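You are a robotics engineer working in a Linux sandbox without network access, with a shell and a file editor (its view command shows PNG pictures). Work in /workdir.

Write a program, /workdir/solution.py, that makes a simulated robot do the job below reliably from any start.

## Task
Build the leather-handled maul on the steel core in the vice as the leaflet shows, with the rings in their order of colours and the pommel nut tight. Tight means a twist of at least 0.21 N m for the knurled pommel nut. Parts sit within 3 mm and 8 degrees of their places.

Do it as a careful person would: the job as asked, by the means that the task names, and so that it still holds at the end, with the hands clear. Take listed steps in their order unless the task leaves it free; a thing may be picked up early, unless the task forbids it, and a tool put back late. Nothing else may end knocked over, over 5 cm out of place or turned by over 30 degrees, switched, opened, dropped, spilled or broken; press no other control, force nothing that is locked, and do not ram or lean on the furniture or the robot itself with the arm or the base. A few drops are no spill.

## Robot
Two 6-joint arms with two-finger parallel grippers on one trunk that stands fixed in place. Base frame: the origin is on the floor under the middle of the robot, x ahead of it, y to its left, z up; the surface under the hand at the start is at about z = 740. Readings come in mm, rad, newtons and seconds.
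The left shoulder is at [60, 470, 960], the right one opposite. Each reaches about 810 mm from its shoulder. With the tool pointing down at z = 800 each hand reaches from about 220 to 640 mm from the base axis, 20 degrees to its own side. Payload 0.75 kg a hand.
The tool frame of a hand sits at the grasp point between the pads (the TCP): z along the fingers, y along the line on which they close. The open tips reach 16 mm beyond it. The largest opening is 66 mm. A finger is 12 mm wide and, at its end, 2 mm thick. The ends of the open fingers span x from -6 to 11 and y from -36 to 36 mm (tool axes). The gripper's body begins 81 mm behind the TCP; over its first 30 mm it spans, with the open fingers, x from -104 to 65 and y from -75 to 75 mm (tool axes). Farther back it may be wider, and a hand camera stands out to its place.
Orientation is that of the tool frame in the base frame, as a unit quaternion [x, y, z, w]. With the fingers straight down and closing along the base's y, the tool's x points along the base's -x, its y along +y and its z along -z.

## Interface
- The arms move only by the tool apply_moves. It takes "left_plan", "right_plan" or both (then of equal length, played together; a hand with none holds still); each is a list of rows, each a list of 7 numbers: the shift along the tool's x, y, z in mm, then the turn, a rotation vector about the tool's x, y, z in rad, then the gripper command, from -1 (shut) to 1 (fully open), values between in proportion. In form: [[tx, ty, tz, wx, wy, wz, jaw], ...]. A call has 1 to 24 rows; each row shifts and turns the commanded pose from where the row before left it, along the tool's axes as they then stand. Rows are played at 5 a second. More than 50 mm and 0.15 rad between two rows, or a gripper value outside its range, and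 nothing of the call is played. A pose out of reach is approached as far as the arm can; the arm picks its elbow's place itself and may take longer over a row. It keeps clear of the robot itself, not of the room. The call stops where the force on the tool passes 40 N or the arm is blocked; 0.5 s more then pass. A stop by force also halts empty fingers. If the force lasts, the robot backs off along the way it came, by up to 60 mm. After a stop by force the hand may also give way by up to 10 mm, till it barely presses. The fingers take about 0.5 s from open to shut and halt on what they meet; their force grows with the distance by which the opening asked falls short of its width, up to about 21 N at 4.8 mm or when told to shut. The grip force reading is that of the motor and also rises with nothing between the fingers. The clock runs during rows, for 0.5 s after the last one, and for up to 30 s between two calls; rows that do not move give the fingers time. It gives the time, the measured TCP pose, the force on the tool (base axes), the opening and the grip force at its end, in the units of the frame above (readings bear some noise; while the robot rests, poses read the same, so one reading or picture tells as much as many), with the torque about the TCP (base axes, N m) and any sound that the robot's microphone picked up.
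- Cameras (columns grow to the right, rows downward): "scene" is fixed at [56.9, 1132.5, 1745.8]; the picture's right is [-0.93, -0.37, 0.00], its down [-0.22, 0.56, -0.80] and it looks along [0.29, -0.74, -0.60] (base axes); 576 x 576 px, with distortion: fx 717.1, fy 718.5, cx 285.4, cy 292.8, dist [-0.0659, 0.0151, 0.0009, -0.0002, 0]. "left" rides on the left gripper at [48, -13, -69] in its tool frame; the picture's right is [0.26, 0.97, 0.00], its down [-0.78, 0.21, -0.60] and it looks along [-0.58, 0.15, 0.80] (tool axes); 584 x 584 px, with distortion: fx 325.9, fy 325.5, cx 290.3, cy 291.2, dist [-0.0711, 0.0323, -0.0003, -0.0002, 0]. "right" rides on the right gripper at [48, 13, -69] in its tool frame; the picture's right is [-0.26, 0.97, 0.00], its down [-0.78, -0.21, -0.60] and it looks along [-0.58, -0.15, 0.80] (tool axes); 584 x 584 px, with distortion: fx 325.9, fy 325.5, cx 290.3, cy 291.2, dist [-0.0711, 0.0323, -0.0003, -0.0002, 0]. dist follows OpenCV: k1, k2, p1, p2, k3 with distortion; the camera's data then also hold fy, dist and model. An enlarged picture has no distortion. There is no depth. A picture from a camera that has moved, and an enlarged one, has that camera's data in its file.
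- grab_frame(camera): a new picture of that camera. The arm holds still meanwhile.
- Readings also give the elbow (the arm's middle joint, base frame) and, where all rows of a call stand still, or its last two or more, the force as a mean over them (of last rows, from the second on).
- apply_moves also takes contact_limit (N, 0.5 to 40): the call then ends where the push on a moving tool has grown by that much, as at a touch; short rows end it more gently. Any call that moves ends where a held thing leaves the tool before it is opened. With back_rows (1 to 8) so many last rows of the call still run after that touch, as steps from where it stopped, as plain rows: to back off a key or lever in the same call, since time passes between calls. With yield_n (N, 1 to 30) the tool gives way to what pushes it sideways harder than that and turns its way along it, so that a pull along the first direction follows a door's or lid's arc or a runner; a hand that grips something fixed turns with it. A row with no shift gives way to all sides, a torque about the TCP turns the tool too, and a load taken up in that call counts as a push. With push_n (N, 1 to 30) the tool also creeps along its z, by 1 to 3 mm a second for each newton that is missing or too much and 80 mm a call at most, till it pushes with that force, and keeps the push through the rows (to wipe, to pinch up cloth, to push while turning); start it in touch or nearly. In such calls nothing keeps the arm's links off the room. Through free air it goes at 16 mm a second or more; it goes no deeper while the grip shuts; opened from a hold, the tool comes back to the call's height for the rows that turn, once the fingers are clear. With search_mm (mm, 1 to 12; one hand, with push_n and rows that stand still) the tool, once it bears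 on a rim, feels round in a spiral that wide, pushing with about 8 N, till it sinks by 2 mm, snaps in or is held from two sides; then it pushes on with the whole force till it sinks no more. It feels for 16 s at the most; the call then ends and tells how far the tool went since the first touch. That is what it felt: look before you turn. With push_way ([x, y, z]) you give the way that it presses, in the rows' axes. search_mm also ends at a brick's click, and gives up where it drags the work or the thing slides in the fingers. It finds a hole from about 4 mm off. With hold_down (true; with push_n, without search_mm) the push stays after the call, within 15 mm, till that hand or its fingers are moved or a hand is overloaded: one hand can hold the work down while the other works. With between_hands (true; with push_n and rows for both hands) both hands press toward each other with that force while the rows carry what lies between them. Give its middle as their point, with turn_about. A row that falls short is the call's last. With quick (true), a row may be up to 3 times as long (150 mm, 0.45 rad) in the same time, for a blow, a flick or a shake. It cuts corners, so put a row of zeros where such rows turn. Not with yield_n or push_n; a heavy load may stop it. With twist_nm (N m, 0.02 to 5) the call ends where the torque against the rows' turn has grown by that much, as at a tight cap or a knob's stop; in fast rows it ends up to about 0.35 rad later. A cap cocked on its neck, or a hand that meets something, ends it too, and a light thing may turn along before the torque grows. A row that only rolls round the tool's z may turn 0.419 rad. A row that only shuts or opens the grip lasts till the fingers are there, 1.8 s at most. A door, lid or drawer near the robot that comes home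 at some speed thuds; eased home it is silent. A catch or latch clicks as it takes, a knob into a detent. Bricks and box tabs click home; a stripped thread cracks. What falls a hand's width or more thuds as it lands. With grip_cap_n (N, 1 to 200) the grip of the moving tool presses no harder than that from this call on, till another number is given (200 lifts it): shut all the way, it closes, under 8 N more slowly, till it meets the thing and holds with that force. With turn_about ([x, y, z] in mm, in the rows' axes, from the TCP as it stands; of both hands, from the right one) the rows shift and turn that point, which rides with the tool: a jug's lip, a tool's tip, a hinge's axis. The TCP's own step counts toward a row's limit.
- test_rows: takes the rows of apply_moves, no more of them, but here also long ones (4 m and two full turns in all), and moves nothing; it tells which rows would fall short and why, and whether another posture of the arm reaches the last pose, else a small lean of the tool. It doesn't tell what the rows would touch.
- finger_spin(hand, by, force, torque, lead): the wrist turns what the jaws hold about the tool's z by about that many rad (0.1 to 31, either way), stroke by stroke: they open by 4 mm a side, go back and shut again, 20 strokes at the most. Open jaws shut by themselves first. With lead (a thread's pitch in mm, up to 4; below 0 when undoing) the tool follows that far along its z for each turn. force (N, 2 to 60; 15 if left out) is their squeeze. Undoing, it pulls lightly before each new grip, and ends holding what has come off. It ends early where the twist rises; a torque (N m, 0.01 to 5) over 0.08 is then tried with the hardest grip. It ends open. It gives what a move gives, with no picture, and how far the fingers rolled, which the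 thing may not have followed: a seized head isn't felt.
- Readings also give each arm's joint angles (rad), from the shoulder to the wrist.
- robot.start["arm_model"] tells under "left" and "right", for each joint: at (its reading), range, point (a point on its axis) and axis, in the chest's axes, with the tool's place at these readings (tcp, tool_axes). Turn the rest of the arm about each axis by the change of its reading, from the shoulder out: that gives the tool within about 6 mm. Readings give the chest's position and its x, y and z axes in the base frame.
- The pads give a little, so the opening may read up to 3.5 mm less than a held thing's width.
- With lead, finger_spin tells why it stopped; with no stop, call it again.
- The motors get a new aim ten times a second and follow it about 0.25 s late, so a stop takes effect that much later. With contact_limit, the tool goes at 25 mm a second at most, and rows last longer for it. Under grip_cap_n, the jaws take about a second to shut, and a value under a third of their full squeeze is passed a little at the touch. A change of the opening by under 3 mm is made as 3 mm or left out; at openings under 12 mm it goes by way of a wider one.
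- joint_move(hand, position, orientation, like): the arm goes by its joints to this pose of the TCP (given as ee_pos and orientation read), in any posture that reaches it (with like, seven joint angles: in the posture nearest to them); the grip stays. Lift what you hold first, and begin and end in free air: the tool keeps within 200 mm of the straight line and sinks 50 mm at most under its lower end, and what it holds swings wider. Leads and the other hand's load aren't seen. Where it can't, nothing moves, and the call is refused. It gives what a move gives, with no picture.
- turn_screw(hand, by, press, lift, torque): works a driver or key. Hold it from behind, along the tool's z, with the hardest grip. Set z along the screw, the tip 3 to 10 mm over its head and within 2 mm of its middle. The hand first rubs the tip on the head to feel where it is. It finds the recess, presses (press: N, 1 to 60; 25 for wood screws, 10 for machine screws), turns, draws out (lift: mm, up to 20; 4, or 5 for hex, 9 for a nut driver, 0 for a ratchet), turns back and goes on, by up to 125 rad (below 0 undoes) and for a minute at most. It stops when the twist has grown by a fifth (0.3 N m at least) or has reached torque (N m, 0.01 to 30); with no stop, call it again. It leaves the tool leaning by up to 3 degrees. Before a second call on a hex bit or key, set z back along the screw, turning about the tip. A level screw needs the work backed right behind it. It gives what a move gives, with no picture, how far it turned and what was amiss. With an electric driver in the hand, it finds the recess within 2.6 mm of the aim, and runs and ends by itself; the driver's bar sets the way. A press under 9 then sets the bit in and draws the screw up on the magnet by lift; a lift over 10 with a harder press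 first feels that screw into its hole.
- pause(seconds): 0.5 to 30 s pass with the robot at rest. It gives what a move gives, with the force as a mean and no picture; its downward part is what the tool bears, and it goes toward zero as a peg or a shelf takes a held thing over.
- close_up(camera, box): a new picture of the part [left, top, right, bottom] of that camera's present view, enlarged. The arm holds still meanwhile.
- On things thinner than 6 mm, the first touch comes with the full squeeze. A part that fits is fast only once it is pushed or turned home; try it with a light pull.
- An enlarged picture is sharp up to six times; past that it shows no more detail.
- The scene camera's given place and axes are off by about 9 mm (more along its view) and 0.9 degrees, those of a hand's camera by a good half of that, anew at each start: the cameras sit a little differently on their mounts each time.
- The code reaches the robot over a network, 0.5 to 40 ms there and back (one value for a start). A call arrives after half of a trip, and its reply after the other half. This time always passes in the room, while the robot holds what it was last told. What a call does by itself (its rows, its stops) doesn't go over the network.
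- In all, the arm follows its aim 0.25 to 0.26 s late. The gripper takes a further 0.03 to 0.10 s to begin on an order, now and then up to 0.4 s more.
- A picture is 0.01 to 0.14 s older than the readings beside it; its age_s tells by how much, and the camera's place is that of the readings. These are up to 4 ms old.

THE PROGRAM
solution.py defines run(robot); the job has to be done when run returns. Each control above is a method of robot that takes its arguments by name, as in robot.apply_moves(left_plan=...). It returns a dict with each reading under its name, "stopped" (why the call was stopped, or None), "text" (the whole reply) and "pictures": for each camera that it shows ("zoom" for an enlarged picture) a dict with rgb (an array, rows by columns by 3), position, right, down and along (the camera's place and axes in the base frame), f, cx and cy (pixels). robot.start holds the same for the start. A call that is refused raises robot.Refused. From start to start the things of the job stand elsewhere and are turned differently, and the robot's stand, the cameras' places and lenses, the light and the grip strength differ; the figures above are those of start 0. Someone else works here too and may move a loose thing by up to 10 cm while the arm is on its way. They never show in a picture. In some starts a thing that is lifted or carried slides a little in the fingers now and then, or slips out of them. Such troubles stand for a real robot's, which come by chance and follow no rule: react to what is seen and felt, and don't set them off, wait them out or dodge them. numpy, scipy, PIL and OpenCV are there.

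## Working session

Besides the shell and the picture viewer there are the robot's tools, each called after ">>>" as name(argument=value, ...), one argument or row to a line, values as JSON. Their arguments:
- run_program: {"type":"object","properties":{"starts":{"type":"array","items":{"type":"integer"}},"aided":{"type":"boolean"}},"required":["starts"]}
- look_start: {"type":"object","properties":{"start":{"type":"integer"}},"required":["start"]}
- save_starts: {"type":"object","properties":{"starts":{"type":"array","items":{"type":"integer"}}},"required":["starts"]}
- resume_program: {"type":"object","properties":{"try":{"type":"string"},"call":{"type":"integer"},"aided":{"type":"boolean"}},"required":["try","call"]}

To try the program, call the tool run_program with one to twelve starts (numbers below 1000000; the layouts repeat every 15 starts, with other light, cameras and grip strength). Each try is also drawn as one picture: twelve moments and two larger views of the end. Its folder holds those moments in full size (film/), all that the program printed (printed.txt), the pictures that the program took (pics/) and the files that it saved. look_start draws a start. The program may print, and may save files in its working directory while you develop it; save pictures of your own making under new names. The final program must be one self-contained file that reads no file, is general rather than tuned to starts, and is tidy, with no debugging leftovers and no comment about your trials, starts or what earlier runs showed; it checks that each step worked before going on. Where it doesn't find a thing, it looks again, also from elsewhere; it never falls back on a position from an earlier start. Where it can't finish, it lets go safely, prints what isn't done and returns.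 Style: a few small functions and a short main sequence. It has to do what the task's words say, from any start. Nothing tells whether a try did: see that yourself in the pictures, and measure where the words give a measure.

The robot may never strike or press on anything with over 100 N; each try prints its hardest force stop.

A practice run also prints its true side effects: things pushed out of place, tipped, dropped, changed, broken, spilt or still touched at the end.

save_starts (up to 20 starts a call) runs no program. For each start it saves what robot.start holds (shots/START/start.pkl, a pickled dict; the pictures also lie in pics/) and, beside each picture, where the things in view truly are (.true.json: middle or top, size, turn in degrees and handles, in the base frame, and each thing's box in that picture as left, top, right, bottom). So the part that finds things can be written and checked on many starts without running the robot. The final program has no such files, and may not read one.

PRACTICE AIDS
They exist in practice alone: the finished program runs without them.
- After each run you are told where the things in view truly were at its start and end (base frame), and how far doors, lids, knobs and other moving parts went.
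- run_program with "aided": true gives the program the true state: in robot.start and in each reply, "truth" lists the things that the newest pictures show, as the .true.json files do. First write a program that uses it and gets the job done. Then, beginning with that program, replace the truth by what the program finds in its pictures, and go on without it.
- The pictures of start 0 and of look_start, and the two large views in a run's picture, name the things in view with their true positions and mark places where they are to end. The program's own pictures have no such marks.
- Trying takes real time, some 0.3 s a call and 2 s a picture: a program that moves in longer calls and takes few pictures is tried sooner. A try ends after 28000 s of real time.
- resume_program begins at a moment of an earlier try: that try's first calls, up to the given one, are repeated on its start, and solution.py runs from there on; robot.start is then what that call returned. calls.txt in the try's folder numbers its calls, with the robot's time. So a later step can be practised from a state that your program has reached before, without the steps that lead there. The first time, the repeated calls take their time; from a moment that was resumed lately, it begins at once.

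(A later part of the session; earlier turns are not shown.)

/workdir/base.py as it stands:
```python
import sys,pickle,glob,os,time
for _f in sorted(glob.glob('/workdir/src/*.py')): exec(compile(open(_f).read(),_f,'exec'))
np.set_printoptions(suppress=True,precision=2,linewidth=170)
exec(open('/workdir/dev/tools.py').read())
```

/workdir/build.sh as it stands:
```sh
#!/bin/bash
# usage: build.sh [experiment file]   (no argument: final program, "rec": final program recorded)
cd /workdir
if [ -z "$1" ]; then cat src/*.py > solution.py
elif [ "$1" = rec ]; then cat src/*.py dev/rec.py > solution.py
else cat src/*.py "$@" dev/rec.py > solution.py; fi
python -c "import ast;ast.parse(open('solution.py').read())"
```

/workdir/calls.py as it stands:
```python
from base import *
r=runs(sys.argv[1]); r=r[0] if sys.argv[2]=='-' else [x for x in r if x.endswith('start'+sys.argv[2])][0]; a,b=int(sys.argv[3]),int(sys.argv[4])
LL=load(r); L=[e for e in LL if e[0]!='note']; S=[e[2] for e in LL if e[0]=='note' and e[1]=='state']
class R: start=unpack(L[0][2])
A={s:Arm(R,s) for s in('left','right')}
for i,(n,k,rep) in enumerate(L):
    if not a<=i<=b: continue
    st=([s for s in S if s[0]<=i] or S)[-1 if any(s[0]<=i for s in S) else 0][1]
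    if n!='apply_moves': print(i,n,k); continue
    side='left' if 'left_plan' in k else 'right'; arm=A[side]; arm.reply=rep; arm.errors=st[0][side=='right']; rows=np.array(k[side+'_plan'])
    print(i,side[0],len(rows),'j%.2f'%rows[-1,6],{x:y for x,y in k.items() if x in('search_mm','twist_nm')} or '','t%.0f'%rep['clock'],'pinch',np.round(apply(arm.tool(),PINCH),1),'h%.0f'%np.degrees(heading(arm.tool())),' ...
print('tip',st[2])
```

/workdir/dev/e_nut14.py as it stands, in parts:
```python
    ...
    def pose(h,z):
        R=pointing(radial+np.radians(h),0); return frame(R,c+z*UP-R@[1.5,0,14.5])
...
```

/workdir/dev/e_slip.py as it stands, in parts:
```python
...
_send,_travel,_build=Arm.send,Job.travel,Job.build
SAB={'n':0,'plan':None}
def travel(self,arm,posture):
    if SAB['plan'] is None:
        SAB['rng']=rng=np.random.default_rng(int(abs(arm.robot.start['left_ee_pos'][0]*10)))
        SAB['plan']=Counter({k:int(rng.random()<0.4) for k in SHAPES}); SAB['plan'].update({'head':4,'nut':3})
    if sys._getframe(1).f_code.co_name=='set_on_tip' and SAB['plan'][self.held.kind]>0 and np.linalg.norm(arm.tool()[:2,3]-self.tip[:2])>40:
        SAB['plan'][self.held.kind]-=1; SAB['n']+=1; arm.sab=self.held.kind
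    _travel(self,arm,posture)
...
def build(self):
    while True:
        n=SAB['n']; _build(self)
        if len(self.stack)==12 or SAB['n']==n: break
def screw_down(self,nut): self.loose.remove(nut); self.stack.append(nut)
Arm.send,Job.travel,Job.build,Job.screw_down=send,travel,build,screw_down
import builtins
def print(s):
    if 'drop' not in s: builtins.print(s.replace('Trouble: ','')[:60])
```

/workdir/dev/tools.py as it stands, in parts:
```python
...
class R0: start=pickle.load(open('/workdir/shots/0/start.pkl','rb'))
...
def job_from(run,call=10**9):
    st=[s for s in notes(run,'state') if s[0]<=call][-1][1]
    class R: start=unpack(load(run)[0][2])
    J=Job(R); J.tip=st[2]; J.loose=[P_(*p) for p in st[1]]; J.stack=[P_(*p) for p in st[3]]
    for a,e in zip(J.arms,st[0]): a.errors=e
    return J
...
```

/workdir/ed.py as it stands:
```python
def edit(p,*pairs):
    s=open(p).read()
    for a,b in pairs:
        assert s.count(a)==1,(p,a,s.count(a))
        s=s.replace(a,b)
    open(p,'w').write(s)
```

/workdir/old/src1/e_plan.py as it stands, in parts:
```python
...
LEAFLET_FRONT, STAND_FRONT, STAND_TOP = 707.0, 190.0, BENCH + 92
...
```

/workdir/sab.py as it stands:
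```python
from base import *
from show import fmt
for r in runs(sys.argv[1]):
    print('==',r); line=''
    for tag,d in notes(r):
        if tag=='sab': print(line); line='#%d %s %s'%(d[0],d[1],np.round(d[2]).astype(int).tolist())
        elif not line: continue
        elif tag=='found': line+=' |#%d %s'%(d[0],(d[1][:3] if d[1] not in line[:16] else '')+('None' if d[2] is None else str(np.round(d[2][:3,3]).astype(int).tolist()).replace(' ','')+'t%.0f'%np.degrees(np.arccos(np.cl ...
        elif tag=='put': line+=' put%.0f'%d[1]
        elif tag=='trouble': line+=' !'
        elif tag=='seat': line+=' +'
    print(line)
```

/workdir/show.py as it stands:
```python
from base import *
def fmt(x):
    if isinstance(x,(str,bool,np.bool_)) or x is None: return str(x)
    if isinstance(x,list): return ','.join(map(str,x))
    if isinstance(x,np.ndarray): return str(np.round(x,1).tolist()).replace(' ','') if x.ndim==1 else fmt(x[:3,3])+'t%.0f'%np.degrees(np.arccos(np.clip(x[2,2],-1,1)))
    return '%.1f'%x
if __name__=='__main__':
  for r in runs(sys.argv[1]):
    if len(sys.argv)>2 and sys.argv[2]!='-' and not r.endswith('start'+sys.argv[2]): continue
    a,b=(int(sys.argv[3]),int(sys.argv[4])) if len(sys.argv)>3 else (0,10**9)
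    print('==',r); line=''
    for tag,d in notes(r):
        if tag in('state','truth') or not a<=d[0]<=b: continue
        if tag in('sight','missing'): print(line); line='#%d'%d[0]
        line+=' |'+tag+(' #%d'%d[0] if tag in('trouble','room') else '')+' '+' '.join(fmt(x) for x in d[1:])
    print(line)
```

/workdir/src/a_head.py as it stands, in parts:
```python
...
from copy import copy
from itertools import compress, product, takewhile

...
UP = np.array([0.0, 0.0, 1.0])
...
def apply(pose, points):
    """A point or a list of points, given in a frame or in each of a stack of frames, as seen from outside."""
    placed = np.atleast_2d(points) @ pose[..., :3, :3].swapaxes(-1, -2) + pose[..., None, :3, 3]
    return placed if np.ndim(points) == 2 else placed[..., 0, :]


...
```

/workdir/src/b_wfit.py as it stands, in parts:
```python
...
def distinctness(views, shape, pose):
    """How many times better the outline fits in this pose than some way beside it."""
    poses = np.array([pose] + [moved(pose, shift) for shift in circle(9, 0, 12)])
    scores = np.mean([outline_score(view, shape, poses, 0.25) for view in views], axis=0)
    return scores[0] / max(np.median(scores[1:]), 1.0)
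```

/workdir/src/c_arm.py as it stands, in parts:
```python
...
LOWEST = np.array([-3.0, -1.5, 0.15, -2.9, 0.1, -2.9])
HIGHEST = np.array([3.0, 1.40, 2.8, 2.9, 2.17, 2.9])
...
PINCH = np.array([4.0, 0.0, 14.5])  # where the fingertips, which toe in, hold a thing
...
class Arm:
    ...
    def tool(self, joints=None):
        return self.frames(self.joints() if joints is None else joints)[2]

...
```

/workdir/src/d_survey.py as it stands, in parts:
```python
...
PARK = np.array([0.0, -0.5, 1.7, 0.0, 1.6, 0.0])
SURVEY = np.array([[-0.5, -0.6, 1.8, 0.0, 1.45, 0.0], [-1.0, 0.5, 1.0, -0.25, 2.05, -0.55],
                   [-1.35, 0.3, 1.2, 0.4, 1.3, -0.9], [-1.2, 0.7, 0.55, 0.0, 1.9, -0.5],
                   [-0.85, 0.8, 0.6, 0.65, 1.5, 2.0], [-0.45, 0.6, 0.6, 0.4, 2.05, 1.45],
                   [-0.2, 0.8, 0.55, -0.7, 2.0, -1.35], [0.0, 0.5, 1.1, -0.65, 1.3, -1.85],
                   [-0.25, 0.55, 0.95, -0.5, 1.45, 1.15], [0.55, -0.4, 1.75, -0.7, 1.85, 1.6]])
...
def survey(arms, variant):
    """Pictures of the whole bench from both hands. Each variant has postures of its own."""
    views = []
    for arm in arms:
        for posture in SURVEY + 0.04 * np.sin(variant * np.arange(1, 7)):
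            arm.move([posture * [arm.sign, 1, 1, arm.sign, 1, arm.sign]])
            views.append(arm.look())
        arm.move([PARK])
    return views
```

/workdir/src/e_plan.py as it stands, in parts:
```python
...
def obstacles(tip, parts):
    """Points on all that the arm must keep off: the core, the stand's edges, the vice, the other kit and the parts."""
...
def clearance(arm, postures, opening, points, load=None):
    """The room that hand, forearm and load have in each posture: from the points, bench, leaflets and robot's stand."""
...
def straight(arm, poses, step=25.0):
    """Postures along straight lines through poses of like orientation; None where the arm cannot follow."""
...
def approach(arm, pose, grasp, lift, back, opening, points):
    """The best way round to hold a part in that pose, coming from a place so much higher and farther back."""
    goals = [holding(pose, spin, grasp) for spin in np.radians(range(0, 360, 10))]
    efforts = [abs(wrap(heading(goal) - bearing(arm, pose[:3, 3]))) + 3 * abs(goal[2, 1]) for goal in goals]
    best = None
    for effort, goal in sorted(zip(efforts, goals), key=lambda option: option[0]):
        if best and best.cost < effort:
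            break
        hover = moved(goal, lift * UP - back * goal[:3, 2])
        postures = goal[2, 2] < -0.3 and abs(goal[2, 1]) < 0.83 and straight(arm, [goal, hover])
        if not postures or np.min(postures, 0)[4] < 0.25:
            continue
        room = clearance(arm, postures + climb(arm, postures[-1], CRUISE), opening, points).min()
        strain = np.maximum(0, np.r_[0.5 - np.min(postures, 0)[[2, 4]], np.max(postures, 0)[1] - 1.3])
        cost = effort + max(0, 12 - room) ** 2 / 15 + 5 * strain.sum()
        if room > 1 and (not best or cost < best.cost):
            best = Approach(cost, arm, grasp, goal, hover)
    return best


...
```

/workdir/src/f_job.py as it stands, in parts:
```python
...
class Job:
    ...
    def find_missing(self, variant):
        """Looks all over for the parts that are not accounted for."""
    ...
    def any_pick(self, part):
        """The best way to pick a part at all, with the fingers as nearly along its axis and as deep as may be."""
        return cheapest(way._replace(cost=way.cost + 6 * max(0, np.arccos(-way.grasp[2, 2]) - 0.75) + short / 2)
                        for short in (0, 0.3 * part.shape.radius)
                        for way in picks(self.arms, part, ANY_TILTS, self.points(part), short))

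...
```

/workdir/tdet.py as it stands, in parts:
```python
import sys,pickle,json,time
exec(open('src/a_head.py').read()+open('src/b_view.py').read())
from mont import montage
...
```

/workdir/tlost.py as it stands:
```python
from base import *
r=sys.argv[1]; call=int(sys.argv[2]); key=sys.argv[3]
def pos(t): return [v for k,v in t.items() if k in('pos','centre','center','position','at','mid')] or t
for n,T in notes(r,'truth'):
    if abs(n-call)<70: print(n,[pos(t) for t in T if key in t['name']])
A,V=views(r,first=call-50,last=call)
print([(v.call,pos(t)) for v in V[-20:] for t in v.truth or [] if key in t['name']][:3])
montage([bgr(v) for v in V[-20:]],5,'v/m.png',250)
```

```bash
cd /workdir && python show.py 56 302 355 420 2>&1 | cut -c1-420; python show.py 56 302 690 1045 2>&1 | grep missing | cut -c1-330;  python show.py 56 301 210 345 2>&1 | grep -v missing | cut -c1-330; python show.py 56 301 410 490 2>&1 | cut -c1-330; python show.py 56 300 350 1130 2>&1 | grep -E "found head \[|sight" | cut -c1-400;  python tlost.py 056_start302 695 "handle" | tail -1 | cut -c1-100
```

```text
== 056_start302

#361 |missing head |try [215.5,317.4,746.1] 0.0 1.7 5.2 |try [449.1,-376.2,752.0] 29.2 1.5 5.1 |try [212.0,335.6,734.8] 0.0 1.5 4.9 |try [462.1,-24.0,751.9] 0.0 1.1 2.4 |try [601.4,640.4,766.2] 90.2 1.2 3.7 |try [467.9,17.0,782.8] 0.0 1.3 0.8 |try [461.3,5.2,975.7] 0.0 1.3 4.8 |found head None |trouble #363 
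#411 |missing head |try [215.0,322.2,740.4] 0.0 2.3 6.1 |try [459.2,-350.0,752.1] 0.0 1.2 3.5 |try [205.0,382.9,761.4] 60.5 1.3 4.4 |try [494.0,-5.7,774.4] 60.2 1.2 1.5 |try [147.9,-527.6,740.2] 0.0 1.3 2.7 |try [468.0,17.1,783.2] 0.0 1.3 0.8 |try [455.5,23.5,985.6] 0.0 1.3 3.9 |found head [215.0,322.2,740.0]t0 |route 44.6
#417 |sight head [0.9,0.5] 5.2 1.0 |pick l 50.0 [0.7,0.0,-1.0] -1.9
#693 |missing teal ring |try [312.0,282.5,740.0] 0.0 1.6 4.2 |try [316.7,266.2,751.4] 0.0 1.3 2.7 |try [468.7,15.0,896.8] 0.0 1.3 0.0 |try [465.8,27.1,974.9] 0.0 1.3 0.0 |found teal ring None |route 27.6
#765 |missing teal ring |try [312.2,282.7,739.9] 0.0 1.7 4.2 |try [314.2,272.8,752.9] 60.5 1.5 3.4 |try [467.1,15.6,910.5] 0.0 1.4 0.0 |try [462.4,12.3,985.5] 0.0 1.2 0.0 |found teal ring None |route 65.5
#838 |missing teal ring |try [312.6,282.9,739.9] 0.0 1.6 4.2 |try [316.9,266.2,751.3] 0.0 1.3 2.7 |try [466.9,17.0,924.6] 0.0 1.3 0.0 |try [468.3,24.6,975.6] 0.0 1.4 0.0 |found teal ring None |trouble #840 
#888 |missing teal ring |try [312.5,282.9,739.8] 0.0 1.7 4.5 |try [315.1,256.7,754.3] 59.1 1.4 2.9 |try [466.6,16.9,924.7] 0.0 1.4 0.0 |try [470.3,24.8,975.5] 0.0 1.3 0.0 |found teal ring None |trouble #890 
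#938 |missing teal ring |try [312.1,282.6,739.9] 0.0 1.7 4.3 |try [309.4,260.7,751.2] 0.0 1.2 2.5 |try [467.0,16.5,924.5] 0.0 1.4 0.0 |try [463.3,26.4,975.0] 0.0 1.3 0.0 |found teal ring None |trouble #940 
#988 |missing teal ring |try [312.2,282.3,740.0] 0.0 1.7 5.0 |try [321.6,245.6,763.5] 0.0 1.3 1.9 |try [457.2,20.8,920.5] 0.0 1.4 0.0 |try [475.6,10.5,975.3] 0.0 1.1 0.0 |found teal ring None |trouble #990 
#1038 |missing teal ring |try [312.0,281.8,740.5] 0.0 1.8 5.3 |try [467.1,17.5,924.4] 0.0 1.4 0.0 |try [456.7,21.8,974.8] 0.0 1.3 0.0 |found teal ring [312.0,281.8,740.0]t0 |route 34.3
== 056_start301

#217 |sight head [-0.2,-0.4] 4.7 1.0 |trouble #218  |route 51.6
#275 |sight head [-0.1,-0.4] 4.9 1.0 |trouble #277  |route 53.5
#335 |sight head [-0.3,0.4] 4.0 1.0 |pick l -35.0 [0.3,0.0,-0.4] -0.8 |route -14.4 |route -1.3 |route 49.3 |grasp [-1.7,-0.2,0.2] 0.4 0.0 |put 0.2 [329.2,152.2,740.8] 0.5
== 056_start301
 |try [379.2,20.2,767.3] 90.2 2.3 7.2 |try [298.0,72.0,766.5] 89.3 2.4 5.0 |try [432.4,-218.7,752.7] 30.1 1.3 5.3 |try [427.3,106.7,802.4] 89.8 1.2 1.2 |try [155.4,-517.9,802.3] 89.5 1.4 4.7 |try [476.9,170.7,782.9] 0.0 1.2 0.8 |try [460.0,189.9,986.1] 0.0 1.3 1.9 |found head [298.0,72.0,766.5]t89 |route 15.7 |route 19.2
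#414 |sight head [-1.2,1.0] 2.2 1.0 |pick l -45.0 [0.0,0.0,-0.3] -0.8 |route -18.1 |route 23.0 |grasp [-10.0,-0.5,-7.3] 5.1 0.0 |put 5.0 [323.0,156.6,743.9] 0.5 |route -8.9 |route 6.3
#433 |sight head [3.4,16.2] 1.6 1.0 |trouble #433  |route 61.1
#483 |missing head |try [309.3,198.9,767.2] 90.1 3.2 7.2 |try [295.0,220.1,767.1] 90.0 2.1 4.8 |try [429.8,-214.1,752.3] 27.0 1.3 5.4 |try [466.7,129.4,758.3] 19.7 1.3 1.3 |try [254.2,-560.6,766.9] 89.9 0.5 2.8 |try [466.0,166.0,782.7] 0.0 1.2 0.6 |try [462.3,152.7,985.7] 0.0 1.1 2.6 |found head [309.3,198.9,767.2]t90 |route 29.
#489 |sight head [-0.1,0.9] 4.3 1.0
#355 |missing head |try [439.6,-210.4,761.8] 86.7 1.8 4.6 |try [245.2,588.0,762.6] 60.1 1.9 3.8 |try [463.8,89.0,752.1] 0.0 1.1 1.8 |try [358.2,612.5,761.6] 59.3 1.3 2.0 |try [670.2,279.5,776.3] 0.0 1.2 5.1 |try [463.0,126.4,783.8] 0.0 1.3 1.1 |try [457.8,137.5,974.8] 0.0 1.2 3.1 |found head [245.2,588.0,762.6]t60 |route 37.4
#360 |sight head [-0.1,-0.3] 1.2 1.0 |trouble #360  |route 37.7
#959 |missing head |try [204.8,588.8,762.7] 60.0 1.6 4.0 |try [440.8,-282.5,760.2] 85.9 2.0 4.8 |try [463.9,89.0,751.9] 0.0 1.1 1.8 |try [666.9,277.8,776.0] 0.0 1.2 5.2 |try [130.9,-553.7,778.9] 89.7 1.2 2.6 |try [463.9,125.1,782.9] 0.0 1.2 1.0 |try [457.9,136.2,973.9] 0.0 1.2 3.0 |found head [440.8,-282.5,760.2]t86 |route 90.2
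#964 |sight head [-2.1,-0.2] 2.7 1.0 |pick r 55.0 [0.5,0.0,-1.7] -54.0 |trouble #969  |route 62.0
#1120 |missing head |try [421.6,-238.6,761.3] 59.4 1.3 3.1 |try [129.4,396.9,752.7] 30.7 1.4 2.6 |try [487.7,63.5,774.1] 59.9 1.2 2.0 |try [647.4,565.2,762.5] 59.2 1.8 3.2 |try [336.6,-597.9,752.7] 30.3 1.3 3.3 |try [467.0,129.7,782.8] 0.0 1.2 1.2 |try [450.8,141.0,985.2] 0.0 1.5 2.9 |found head [647.4,565.2,762.5]t59 |route 83.8
#1125 |sight head [0.3,-0.5] 1.1 1.0 |trouble #1125  |route 85.4
[(649, [[465.0, 20.0, 876.0]]), (649, [[570.0, 1.0, 747.0]]), (649, [[626.0, 32.0, 747.0]])]
```

View /workdir/v/m.png

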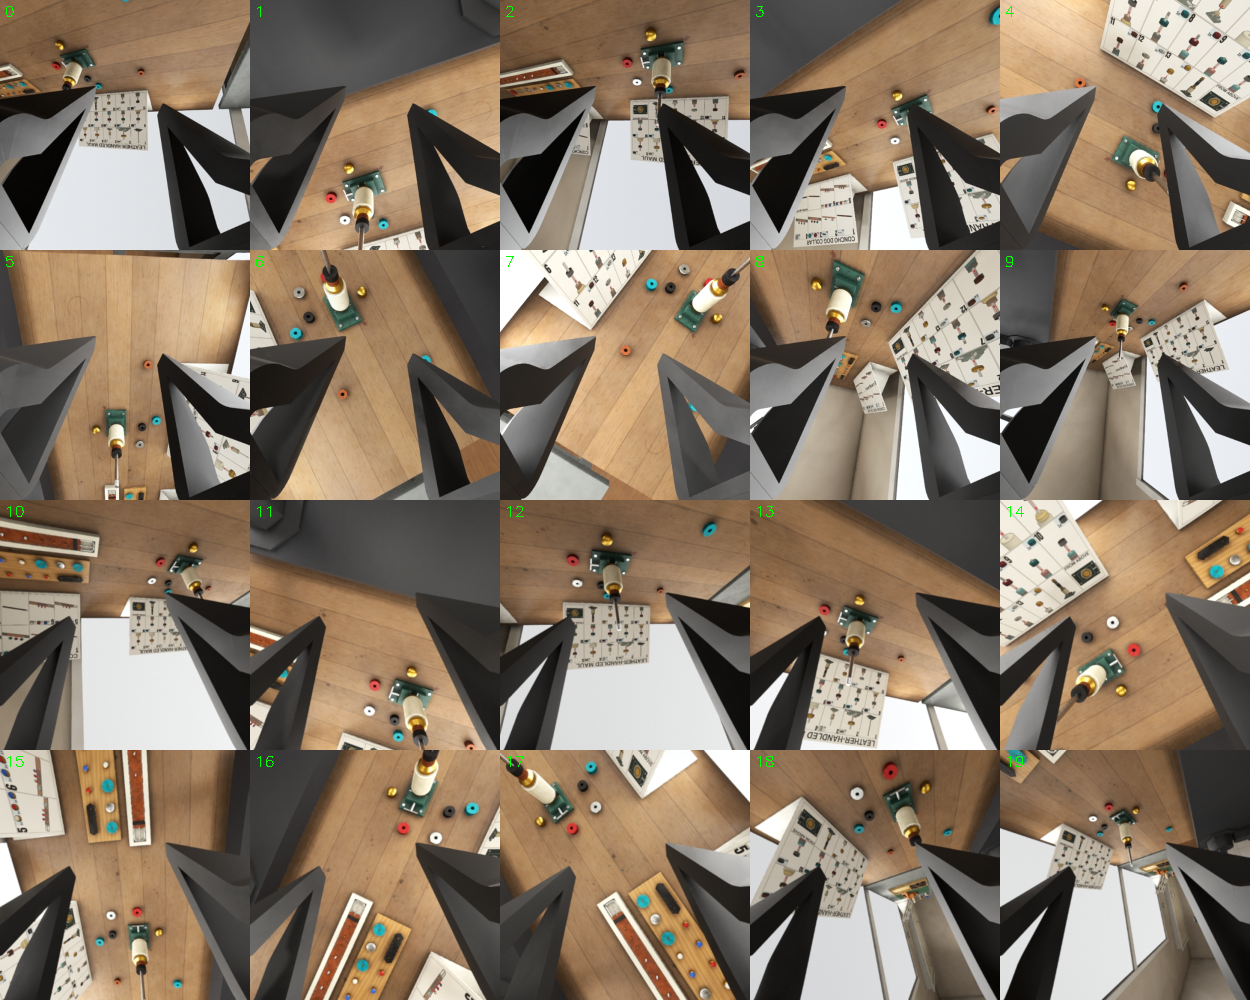

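```bash
cd /workdir && cat > t3.py <<'E'
from base import *
J=job_from('056_start301',217)
p=[p for p in J.loose if p.kind=='head'][0]; w=J.any_pick(p)
print(w.cost,w.arm.side,w.goal[:3,2]); 
for q in straight(w.arm,[w.goal,w.hover]): print(q)
print(LOWEST,HIGHEST)
print(R0.start['arm_model']['left']['range'])
E
python t3.py 2>&1 | grep -v Warn; python calls.py 56 301 214 219 | cut -c1-250; sed -n '/^def marked_spots/,/^def ways_to_lie/p;/^def find_anyhow/,$p' src/d_wfind.py
```

```text
0.8033529639516772 left [ 0.71  0.06 -0.71]
[-0.41  0.61  2.26  2.42  0.57 -2.89]
[-0.43  0.5   2.31  2.32  0.52 -2.8 ]
[-0.45  0.4   2.34  2.19  0.48 -2.67]
[-0.48  0.29  2.37  2.01  0.45 -2.5 ]
[-3.   -1.5   0.15 -2.9   0.1  -2.9 ] [3.   1.4  2.8  2.9  2.17 2.9 ]
[[-3.05433, 3.05433], [-1.81514, 1.22173], [0.0, 0.0], [0.03491, 3.10669], [-3.05433, 3.05433], [-1.8326, 2.19911], [-3.05433, 3.05433]]
214 grab_frame {'camera': 'scene'}
215 l 3 j1.00  t476 pinch [ 261.5  471.2 1139.3] h-2 F [1. 0. 0.] M [ 0.02  0.02 -0.03] gap 65.5 g0  
216 l 24 j1.00  t482 pinch [405.2 376.3 827.6] h4 F [-0. -1.  2.] M [ 0.03 -0.04  0.03] gap 65.5 g0  
217 close_up {'camera': 'left', 'box': [146, 10, 433, 296]}
218 l 8 j1.00  t484 pinch [440.3 375.9 772.2] h3 F [-2.  0.  2.] M [-0.01  0.1  -0.03] gap 65.5 g0  
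219 pause {'seconds': 3}
tip [464.96 169.24 989.24]
def marked_spots(views, shape, tip):
    """The likeliest places of a marked thing of the part's size, away from the core and the other kit."""
    grid = lattice(np.arange(STAND_FRONT - 25, LEAFLET_FRONT, 5), range(-600, 600, 5), BENCH + np.arange(4, 60, 6))
    size, places = shape.radius / 10, grid[:, :, 0] - 4 * UP
    votes = gaussian_filter(share_marked(views, grid) ** 2, [size, size, 1]).max(2)
    votes -= gaussian_filter(votes, 3 * size)
    x, y, _ = (places - tip).transpose(2, 0, 1)
    votes[(y < -358) & (x > -75) | (places[..., 0] > LEAFLET_FRONT - 40) | (np.hypot(x, y) < 20)] = 0
    on_vice = (abs(x) < 45) & (abs(y) < 70)
    votes[on_vice] /= 2  # the vice has bright and dark bits of its own
    places[on_vice] += 12 * UP
    spots = []
    while votes.max() > 0.015 and len(spots) < 5:
        spots.append(places[np.unravel_index(votes.argmax(), votes.shape)])
        votes[np.linalg.norm(places - spots[-1], axis=-1) < 2 * shape.radius] = 0
    return spots


def ways_to_lie(shape, spot):
def find_anyhow(views, shape, known, tip, seat):
    """The pose of a part that lies in any way on the bench or sits on the core; None where it is not seen."""
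    views = [marked(view, shape, known) for view in views]
    on_core = [np.array([seat]), upright(tip - np.outer([4, THREAD_LENGTH], UP))]
    best, most = None, 1.7
    for poses in [ways_to_lie(shape, spot) for spot in marked_spots(views, shape, tip)] + on_core:
        chosen = clearest(views, shape, poses[0])
        pose = fit_any(chosen, shape, poses)
        there = distinctness(chosen, shape, pose)
        dev("try", pose[:3, 3], np.degrees(np.arccos(pose[2, 2])), there, 10 * filled(views, shape, pose))
        if there > most and filled(views, shape, pose) > 0.2 and STAND_FRONT - 15 < pose[0, 3] < LEAFLET_FRONT - 35:
            best, most = pose, there
    if best is not None and best[2, 2] > 0.98:
        return upright(np.r_[best[:2, 3], BENCH if best[2, 3] < BENCH + 4 else best[2, 3]])
    return best
```

```bash
cd /workdir && python - <<'E'
from ed import edit
edit('src/e_plan.py',
("        if not postures or np.min(postures, 0)[4] < 0.25:\n","        if not postures or np.min(postures, 0)[4] < 0.25 or np.abs(postures).max() > 2.75:\n"))
edit('src/d_survey.py',
('''    """Pictures of the whole bench from both hands. Each variant has postures of its own."""
    views = []
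''','''    """Pictures of the whole bench from both hands. In each variant the fingers hide other bits of it."""
    views, changes = [], np.sin(variant * np.arange(7, 1, -1)) * [0.04, 0.04, 0.04, 0.04, 0.04, 0.4]
'''),
("SURVEY + 0.04 * np.sin(variant * np.arange(1, 7))","SURVEY + changes"))
edit('src/d_wfind.py',
('''def marked_spots(views, shape, tip):
    """The likeliest places of a marked thing of the part's size, away from the core and the other kit."""
''','''def on_free_bench(places, tip):
    """True for places between the robot's stand and the leaflets that are not among the other kit."""
    x, y = places[..., 0], places[..., 1]
    return (x > STAND_FRONT - 15) & (x < LEAFLET_FRONT - 35) & ((y > tip[1] - 358) | (x < tip[0] - 75))


def marked_spots(views, shape, tip):
    """The likeliest places on the bench of a marked thing of the part's size."""
'''),
("    votes[(y < -358) & (x > -75) | (places[..., 0] > LEAFLET_FRONT - 40) | (np.hypot(x, y) < 20)] = 0\n",
 "    votes[~on_free_bench(places, tip) | (np.hypot(x, y) < 20)] = 0\n"),
("        there = distinctness(chosen, shape, pose)\n","        there, middle = distinctness(chosen, shape, pose), apply(pose, shape.height / 2 * UP)\n"),
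("STAND_FRONT - 15 < pose[0, 3] < LEAFLET_FRONT - 35:","on_free_bench(middle, tip):"))
E
sed -n '/def __init__(self, robot)/,/def seat/p;/def find_missing/,/def see/p;/def build/,/def stand_clear/p' src/f_job.py
```

```text
    def __init__(self, robot):
        self.arms = [Arm(robot, side) for side in ("left", "right")]
        self.loose, self.held, self.stack = [], None, []
        self.views, self.marks, self.tip = [], [], None  # the survey's pictures and parts, and the core's top
        self.examined = []  # the parts that have been checked for getting hemmed in

    def seat(self, number=None):
    def find_missing(self, variant):
        """Looks all over for the parts that are not accounted for."""
        missing = Counter(LEAFLET) - Counter(part.kind for part in self.loose + self.stack)
        if not missing:
            return
        for arm in self.arms:
            self.park(arm)
        views = survey(self.arms, variant)
        dev("missing", list(missing.elements()))
        for kind in missing.elements():
            alike = [part for part in self.stack if part.shape.colour == SHAPES[kind].colour]
            pose = find_anyhow(views, SHAPES[kind], self.loose + alike, self.tip, self.seat())
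            dev("found", kind, pose)
            if pose is not None:
                self.loose.append(Part(kind, pose))

    def see(self, arm, shape, pose, reach):
    def build(self):
        """Mounts part after part. After a trouble it frees the hand, looks for what is missing and tries again."""
        tries = 0
        while len(self.stack) < len(LEAFLET) and tries < 12:
            built = len(self.stack)
            try:
                if self.tip is None:
                    self.get_bearings(tries)
                self.free_hand()
                self.find_missing(max(0, tries - 2))
                self.advance()
            except Trouble as trouble:
                print(f"Trouble: {trouble}.")
                dev("trouble")
            tries = 0 if len(self.stack) > built else tries + 1

    def stand_clear(self):
```

```bash
cd /workdir && python - <<'E'
from ed import edit
edit('src/a_head.py',("from itertools import compress, product, takewhile","from itertools import compress, count, product, takewhile"))
E
grep -n "count" src/*.py | cut -c1-150; cat > t3.py <<'E'
from base import *
J=job_from('048_start128',10**9)
for a in J.arms: a.errors=a.errors*0
for variant in range(14):
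    ch=np.sin(variant*np.arange(7,1,-1))*[.04,.04,.04,.04,.04,.4]; out=[]
    for a in J.arms:
        W=[PARK]+[p*[a.sign,1,1,a.sign,1,a.sign] for p in SURVEY+ch]+[PARK]
        Q=np.concatenate([np.linspace(p,q,25) for p,q in zip(W,W[1:])])
        pts=np.concatenate([obstacles(np.array([465,y,1000.]),[]) for y in range(-150,200,20)])
        out+=[clearance(a,Q,66,pts).min(),(apply(a.tool(Q),PINCH)[:,2]).min(),(Q<HIGHEST).all() and (Q>LOWEST).all()]
    print(variant,np.round(out))
E
python t3.py 2>&1 | grep -v Warn
```

```text
src/a_head.py:4:from itertools import compress, count, product, takewhile
src/a_head.py:100:def circle(radius, height, count=24, start=0.0, end=2 * np.pi):
src/a_head.py:101:    angle = start + (np.arange(count) + 0.5) / count * (end - start)
src/a_head.py:102:    return np.c_[radius * np.cos(angle), radius * np.sin(angle), np.full(count, float(height))]
src/b_view.py:101:def best_near(score, start, reach, levels=3, count=7):
src/b_view.py:105:        grid = lattice(*[np.linspace(-r, r, count if r else 1) for r in reach]).reshape(-1, len(reach))
src/b_view.py:107:        start, reach = start + grid[scores.argmax()], reach * 2 / (count - 1)
src/b_wfit.py:6:def body(shape, count=36):
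src/b_wfit.py:8:    return np.concatenate([circle(radius, height, count) for radius, height in shape.rims])
src/c_arm.py:132:            count = int(max(shift / step, angle / 0.125, abs(goal - commands[-1]).max() / 0.18)) + 1
src/c_arm.py:133:            commands += list(np.linspace(commands[-1], goal, count + 1)[1:])
src/d_survey.py:39:    while pool and len(parts) < LEAFLET.count(kind):
src/d_survey.py:80:        parts = [part for kind in SHAPES if LEAFLET.count(kind) <= most for part in gather(sightings, kind, gate)]
src/e_plan.py:4:# Boxes as (x, y, z) from and to. A finger's y counts from its inner face.
src/f_job.py:42:        """Looks all over for the parts that are not accounted for."""
0 [  37. 1048.    1.   37. 1048.    1.]
1 [  56. 1063.    1.   56. 1063.    1.]
2 [  44. 1061.    1.   53. 1061.    1.]
3 [  40. 1053.    1.   42. 1053.    1.]
4 [  46. 1051.    1.   46. 1051.    1.]
5 [  64. 1065.    1.   64. 1065.    1.]
6 [  85. 1074.    1.   85. 1074.    1.]
7 [  49. 1068.    1.   49. 1068.    1.]
8 [  50. 1050.    1.   50. 1050.    1.]
9 [  28. 1048.    1.   29. 1048.    1.]
10 [  56. 1054.    1.   56. 1054.    1.]
11 [  53. 1060.    1.   53. 1060.    1.]
12 [  24. 1046.    1.   24. 1046.    1.]
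13 [  24. 1028.    1.   24. 1028.    1.]
```

```bash
cd /workdir && python - <<'E'
from ed import edit
edit('src/a_head.py',("from itertools import compress, count, product, takewhile","from itertools import compress, product, takewhile"))
edit('src/f_job.py',("self.find_missing(max(0, tries - 2))","self.find_missing(tries)"))
edit('dev/e_slip.py',("{'head':4,'nut':3}","{'head':3,'nut':2}"),("rng.random()<0.4","rng.random()<0.6"),
("        if len(self.stack)==12 or SAB['n']==n: break","        if len(self.stack)==12 or SAB['n']==n or SAB.get('none',0)>4: break"),
("    if 'drop' not in s:","    SAB['none']=SAB.get('none',0)+1 if 'in sight' in s else 0\n    if SAB['none']==6: raise KeyboardInterrupt\n    if 'drop' not in s:"),
("        n=SAB['n']; _build(self)\n","        n=SAB['n']\n        try: _build(self)\n        except KeyboardInterrupt: return\n"))
E
cat tplan.py | head -30; ./build.sh dev/e_slip.py
```

```text
from base import *
for s in map(int,sys.argv[1:]) if sys.argv[1:] else range(15):
    t0=time.time(); J=Job(R0); y={0:120,1:170,2:20,3:-30,4:-130,5:-30,6:-30,7:-130,8:20,9:20,10:-130,11:-130,12:170,13:-30,14:-130}[s]
    J.tip=np.array([465,y,989.]); J.loose=[Part(kind(t),upright(np.r_[t['centre'][:2],BENCH])) for t in things(s)]; out=[]
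    def aside(p):
        w=J.any_pick(p)
        if not w: out.append('NONE'+str(p.foot[:2])); return False
        J.loose.remove(p); p.arm,p.grasp=w.arm,w.grasp; d=J.way_onto_bench(p); P=d.goal@p.grasp
        out.append('[%s %.1f %s->%s %.0f]'%(p.kind[:5],w.cost,p.foot[:2].astype(int),P[:2,3].astype(int),np.degrees(np.arccos(min(1,P[2,2]))))); J.loose.append(Part(p.kind,upright(np.r_[P[:2,3],BENCH]))); return True
    for p in [p for p in J.loose if J.hemmed_in(p)]: aside(p)
    out.append('|')
    for k in LEAFLET:
        for _ in range(3):
            ch=[(w,p) for p in J.loose if p.kind==k if (w:=J.direct_pick(p))]
            if ch or not aside(next(p for p in J.loose if p.kind==k)): break
        w,p=min(ch,key=lambda c:c[0].cost); out.append('%.1f%s%d'%(w.cost,w.arm.side[0],round(np.degrees(np.arcsin(abs(w.grasp[0,2]))))))
        J.loose.remove(p); J.stack.append(Part(k,J.seat()))
    print(s,*out,'%.0fs'%(time.time()-t0),flush=True)
```

>>> run_program(
  starts=[304,305,306,307],
  aided=true,
)

```text
start 304: the program ran to its end; ended at 1046 s after 462 calls; force stops 0; side effects: none; picture: runs/057_start304/film.png
truly, at the start (base frame, mm): wide brass washer middle [471.0, -274.0, 744.0], turned 51.0 degrees; maul head middle [378.0, -83.0, 775.0], turned -91.0 degrees; tapered brass ferrule middle [598.0, -354.0, 748.0], turned 166.0 degrees; leather handle ring middle [374.0, 11.0, 747.0], turned 60.0 degrees; leather handle ring middle [471.0, 238.0, 747.0], turned 162.0 degrees; leather handle ring middle [285.0, -374.0, 747.0], turned 52.0 degrees; leather handle ring middle [623.0, -247.0, 747.0], turned -59.0 degrees; leather handle ring middle [455.0, 90.0, 747.0], turned -97.0 degrees; leather handle ring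 middle [486.0, -413.0, 747.0], turned 111.0 degrees; leather handle ring middle [576.0, -103.0, 747.0], turned -98.0 degrees; steel butt ring middle [549.0, -231.0, 745.0], turned -39.0 degrees; knurled pommel nut middle [352.0, -294.0, 751.0], turned 48.0 degrees
truly, at the end (base frame, mm): wide brass washer middle [465.0, -130.0, 778.0], turned 73.0 degrees; maul head middle [367.0, -828.0, 766.0], turned -78.0 degrees; tapered brass ferrule middle [598.0, -354.0, 748.0], turned 166.0 degrees; leather handle ring middle [374.0, 11.0, 747.0], turned 60.0 degrees; leather handle ring middle [471.0, 238.0, 747.0], turned 162.0 degrees; leather handle ring middle [285.0, -374.0, 747.0], turned 52.0 degrees; leather handle ring middle [623.0, -247.0, 747.0], turned -59.0 degrees; leather handle ring middle [455.0, 90.0, 747.0], turned -97.0 degrees; leather handle ring middle [486.0, -413.0, 747.0], turned 111.0 degrees; leather handle ring middle [576.0, -103.0, 747.0], turned -98.0 degrees; steel butt ring middle [549.0, -231.0, 745.0], turned -39.0 degrees; knurled pommel nut middle [351.0, -294.0, 751.0], turned 48.0 degrees
no head is in sight.
no head is in sight.
no head is in sight.
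no head is in sight.
no head is in sight.
Not done: head, ferrule, brown ring, black ring, teal ring,

start 305: the program ran to its end; ended at 2524 s after 1147 calls; force stops 0; side effects: maul head was dropped, not set down; maul nut was dropped, not set down; maul butt was dropped, not set down; picture: runs/057_start305/film.png
truly, at the start (base frame, mm): wide brass washer middle [287.0, 90.0, 744.0], turned -167.0 degrees; maul head middle [363.0, 292.0, 775.0], turned 152.0 degrees; tapered brass ferrule middle [657.0, -313.0, 748.0], turned -48.0 degrees; leather handle ring middle [312.0, -204.0, 747.0], turned 169.0 degrees; leather handle ring middle [368.0, -110.0, 747.0], turned 159.0 degrees; leather handle ring middle [489.0, -283.0, 747.0], turned 6.0 degrees; leather handle ring middle [531.0, -124.0, 747.0], turned 39.0 degrees; leather handle ring middle [461.0, 126.0, 747.0], turned -143.0 degrees; leather handle ring middle [561.0, 34.0, 747.0], turned -94.0 degrees; leather handle ring middle [410.0, 68.0, 747.0], turned 86.0 degrees; steel butt ring middle [454.0, -170.0, 745.0], turned 140.0 degrees; knurled pommel nut middle [401.0, -30.0, 751.0], turned 148.0 degrees
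truly, at the end (base frame, mm): wide brass washer middle [465.0, -30.0, 778.0], turned 98.0 degrees; maul head middle [465.0, -30.0, 818.0], turned -6.0 degrees; tapered brass ferrule middle [465.0, -30.0, 861.0], turned 44.0 degrees; leather handle ring middle [465.0, -30.0, 876.0], turned -153.0 degrees; leather handle ring middle [465.0, -30.0, 890.0], turned 163.0 degrees; leather handle ring middle [465.0, -30.0, 904.0], turned 1.0 degrees; leather handle ring middle [465.0, -30.0, 918.0], turned 7.0 degrees; leather handle ring middle [465.0, -30.0, 931.0], turned 137.0 degrees; leather handle ring middle [465.0, -30.0, 945.0], turned -175.0 degrees; leather handle ring middle [465.0, -30.0, 959.0], turned 55.0 degrees; steel butt ring middle [465.0, -30.0, 971.0], turned -166.0 degrees; knurled pommel nut middle [465.0, -30.0, 997.0], turned -24.0 degrees
the teal ring is not where it was.
the black ring is not where it was.
The maul is built and its nut is tight.

start 306: the program ran to its end; ended at 3343 s after 1564 calls; force stops 0; side effects: maul nut was dropped, not set down; maul washer was dropped, not set down; maul butt was dropped, not set down; maul head was dropped, not set down; maul ferrule was dropped, not set down; picture: runs/057_start306/film.png
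truly, at the start (base frame, mm): wide brass washer middle [501.0, 198.0, 744.0], turned -154.0 degrees; maul head middle [534.0, 77.0, 775.0], turned 142.0 degrees; tapered brass ferrule middle [420.0, -192.0, 748.0], turned -96.0 degrees; leather handle ring middle [454.0, -260.0, 747.0], turned -37.0 degrees; leather handle ring middle [364.0, 97.0, 747.0], turned -129.0 degrees; leather handle ring middle [431.0, 90.0, 747.0], turned 91.0 degrees; leather handle ring middle [499.0, -170.0, 747.0], turned 21.0 degrees; leather handle ring middle [368.0, 318.0, 747.0], turned 7.0 degrees; leather handle ring middle [379.0, -2.0, 747.0], turned 161.0 degrees; leather handle ring middle [423.0, 351.0, 747.0], turned -164.0 degrees; steel butt ring middle [591.0, -133.0, 745.0], turned -136.0 degrees; knurled pommel nut middle [571.0, -54.0, 751.0], turned 62.0 degrees
truly, at the end (base frame, mm): wide brass washer middle [465.0, -30.0, 778.0], turned 121.0 degrees; maul head middle [465.0, -30.0, 818.0], turned -160.0 degrees; tapered brass ferrule middle [465.0, -30.0, 861.0], turned -62.0 degrees; leather handle ring middle [465.0, -29.0, 959.0], turned -8.0 degrees; leather handle ring middle [465.0, -30.0, 945.0], turned -48.0 degrees; leather handle ring middle [465.0, -30.0, 904.0], turned 59.0 degrees; leather handle ring middle [465.0, -30.0, 918.0], turned 10.0 degrees; leather handle ring middle [465.0, -30.0, 931.0], turned 29.0 degrees; leather handle ring middle [465.0, -30.0, 890.0], turned -137.0 degrees; leather handle ring middle [465.0, -30.0, 876.0], turned 128.0 degrees; steel butt ring middle [465.0, -30.0, 971.0], turned -115.0 degrees; knurled pommel nut middle [465.0, -30.0, 997.0], turned -21.0 degrees
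the fingers did not close on the head.
the black ring is not where it was.
the black ring is not where it was.
The maul is built and its nut is tight.

start 307: the program ran to its end; ended at 2325 s after 1089 calls; force stops 0; side effects: maul nut was dropped, not set down; maul head was dropped, not set down; maul washer was dropped, not set down; maul ferrule was dropped, not set down; picture: runs/057_start307/film.png
truly, at the start (base frame, mm): wide brass washer middle [540.0, 137.0, 744.0], turned -46.0 degrees; maul head middle [319.0, -93.0, 775.0], turned -51.0 degrees; tapered brass ferrule middle [392.0, 27.0, 748.0], turned -54.0 degrees; leather handle ring middle [266.0, -162.0, 747.0], turned -85.0 degrees; leather handle ring middle [366.0, -219.0, 747.0], turned 30.0 degrees; leather handle ring middle [561.0, 55.0, 747.0], turned 100.0 degrees; leather handle ring middle [600.0, -112.0, 747.0], turned 45.0 degrees; leather handle ring middle [342.0, 128.0, 747.0], turned 157.0 degrees; leather handle ring middle [514.0, -15.0, 747.0], turned -48.0 degrees; leather handle ring middle [628.0, -255.0, 747.0], turned -168.0 degrees; steel butt ring middle [438.0, -465.0, 745.0], turned 20.0 degrees; knurled pommel nut middle [581.0, -177.0, 751.0], turned -170.0 degrees
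truly, at the end (base frame, mm): wide brass washer middle [465.0, -130.0, 778.0], turned -105.0 degrees; maul head middle [465.0, -130.0, 818.0], turned 155.0 degrees; tapered brass ferrule middle [465.0, -130.0, 861.0], turned -63.0 degrees; leather handle ring middle [465.0, -130.0, 959.0], turned -135.0 degrees; leather handle ring middle [465.0, -130.0, 890.0], turned -16.0 degrees; leather handle ring middle [465.0, -130.0, 931.0], turned 46.0 degrees; leather handle ring middle [465.0, -130.0, 918.0], turned -6.0 degrees; leather handle ring middle [465.0, -130.0, 904.0], turned 129.0 degrees; leather handle ring middle [465.0, -130.0, 945.0], turned 0.0 degrees; leather handle ring middle [465.0, -130.0, 876.0], turned 152.0 degrees; steel butt ring middle [465.0, -130.0, 971.0], turned 144.0 degrees; knurled pommel nut middle [465.0, -130.0, 997.0], turned 60.0 degrees
the teal ring is not where it was.
The maul is built and its nut is tight.
```

```bash
cd /workdir && python sab.py 57 2>&1 | grep -v Warn | sed -E 's/( \|#[0-9]+ None !){3,}/ ...None.../g' | cut -c1-260; python tlost.py 057_start304 ${C:-300} head | cut -c1-200
```

```text
== 057_start304

#79 head [396, -109, 1098] ! |#132 [448,-310,768]t91 put0
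#159 head [345, -253, 1068] ! ...None... |#462 None
== 057_start305

#82 head [469, 11, 1080] ! |#135 [668,-62,767]t90 put1
#166 head [365, -340, 1096] ! |#219 [342,-348,740]t0
#229 head [459, -33, 1110] ! |#282 [299,-289,767]t90 put0
#310 head [457, -13, 1082] ! |#363 [415,66,754]t0 + +
#427 brown ring [357, -130, 1069] ! |#481 [302,-169,740]t0 + + ! |#578 tea[373,305,740]t0
#588 teal ring [336, 299, 896] ! |#641 [342,307,740]t0 + + + ! |#763 bla[655,42,740]t0 put0 + +
#844 butt ring [441, -176, 999] ! |#897 [442,-175,740]t0 +
#929 nut [364, -38, 932] ! |#982 [377,-45,755]t90 put0
#1008 nut [302, -205, 917] ! |#1061 [302,-198,740]t0
#1073 nut [318, -220, 1081] ! |#1126 [295,-227,740]t0
== 057_start306

#59 washer [463, -29, 1064] ! |#112 [473,198,740]t0 + ! |#206 hea[453,122,740]t0
#216 head [440, 165, 1076] ! |#269 [347,118,765]t88 put0
#297 head [319, 148, 939] ! |#351 [219,161,767]t90 put1
#388 head [402, -98, 1089] ! |#441 [313,-168,740]t0
#452 head [326, -121, 1098] ! |#506 [347,-294,767]t88 put0 +
#570 ferrule [425, -95, 1047] ! |#623 [427,-126,756]t180 put72 |#689 [307,-254,740]t0 +
#726 brown ring [496, 195, 921] ! |#779 [512,297,740]t0 + ! |#858 bla[385,-22,740]t0 +
#894 teal ring [452, 47, 1066] ! |#947 [428,125,740]t0 +
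#977 red ring [482, -188, 967] ! |#1030 [484,-190,740]t0 + + ! |#1128 bla[349,4,740]t0 + +
#1182 butt ring [531, -101, 1049] ! |#1234 [570,-151,740]t0 +
#1265 nut [552, -101, 1041] ! |#1317 [531,-59,764]t180 put84 |#1388 [296,-182,755]t89 put0
#1417 nut [289, -228, 1064] ! |#1470 [282,-214,740]t0
#1479 nut [381, -166, 1091] ! |#1532 [441,-145,740]t0
== 057_start307

#58 washer [502, 113, 1083] ! |#111 [509,139,740]t0 +
#150 head [314, -140, 1109] ! |#203 [234,-391,767]t90 put1
#228 head [437, 102, 1026] ! |#282 [454,2,767]t90 put0
#311 head [377, 87, 1087] ! |#364 [314,131,767]t90 put0 +
#415 ferrule [410, -30, 1061] ! |#468 [396,-4,740]t0 + +
#525 black ring [377, -180, 1051] ! |#578 [346,-210,740]t0 + ! |#656 tea[382,160,740]t0
#673 teal ring [451, -24, 991] ! |#726 [433,49,740]t0 +
#759 red ring [520, -129, 1055] ! |#812 [568,-135,740]t0 + + + + +
#949 nut [556, -191, 1066] ! |#1002 [569,-196,740]t0
#1012 nut [505, -159, 1048] ! |#1065 [539,-184,740]t0
262 [[[367.0, -828.0, 766.0]]]
264 [[[367.0, -828.0, 766.0]]]
312 [[[367.0, -828.0, 766.0]]]
314 [[[367.0, -828.0, 766.0]]]
362 [[[367.0, -828.0, 766.0]]]
364 [[[367.0, -828.0, 766.0]]]
[(252, [[367.0, -828.0, 766.0]]), (254, [[367.0, -828.0, 766.0]]), (257, [[367.0, -828.0, 766.0]])]
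```

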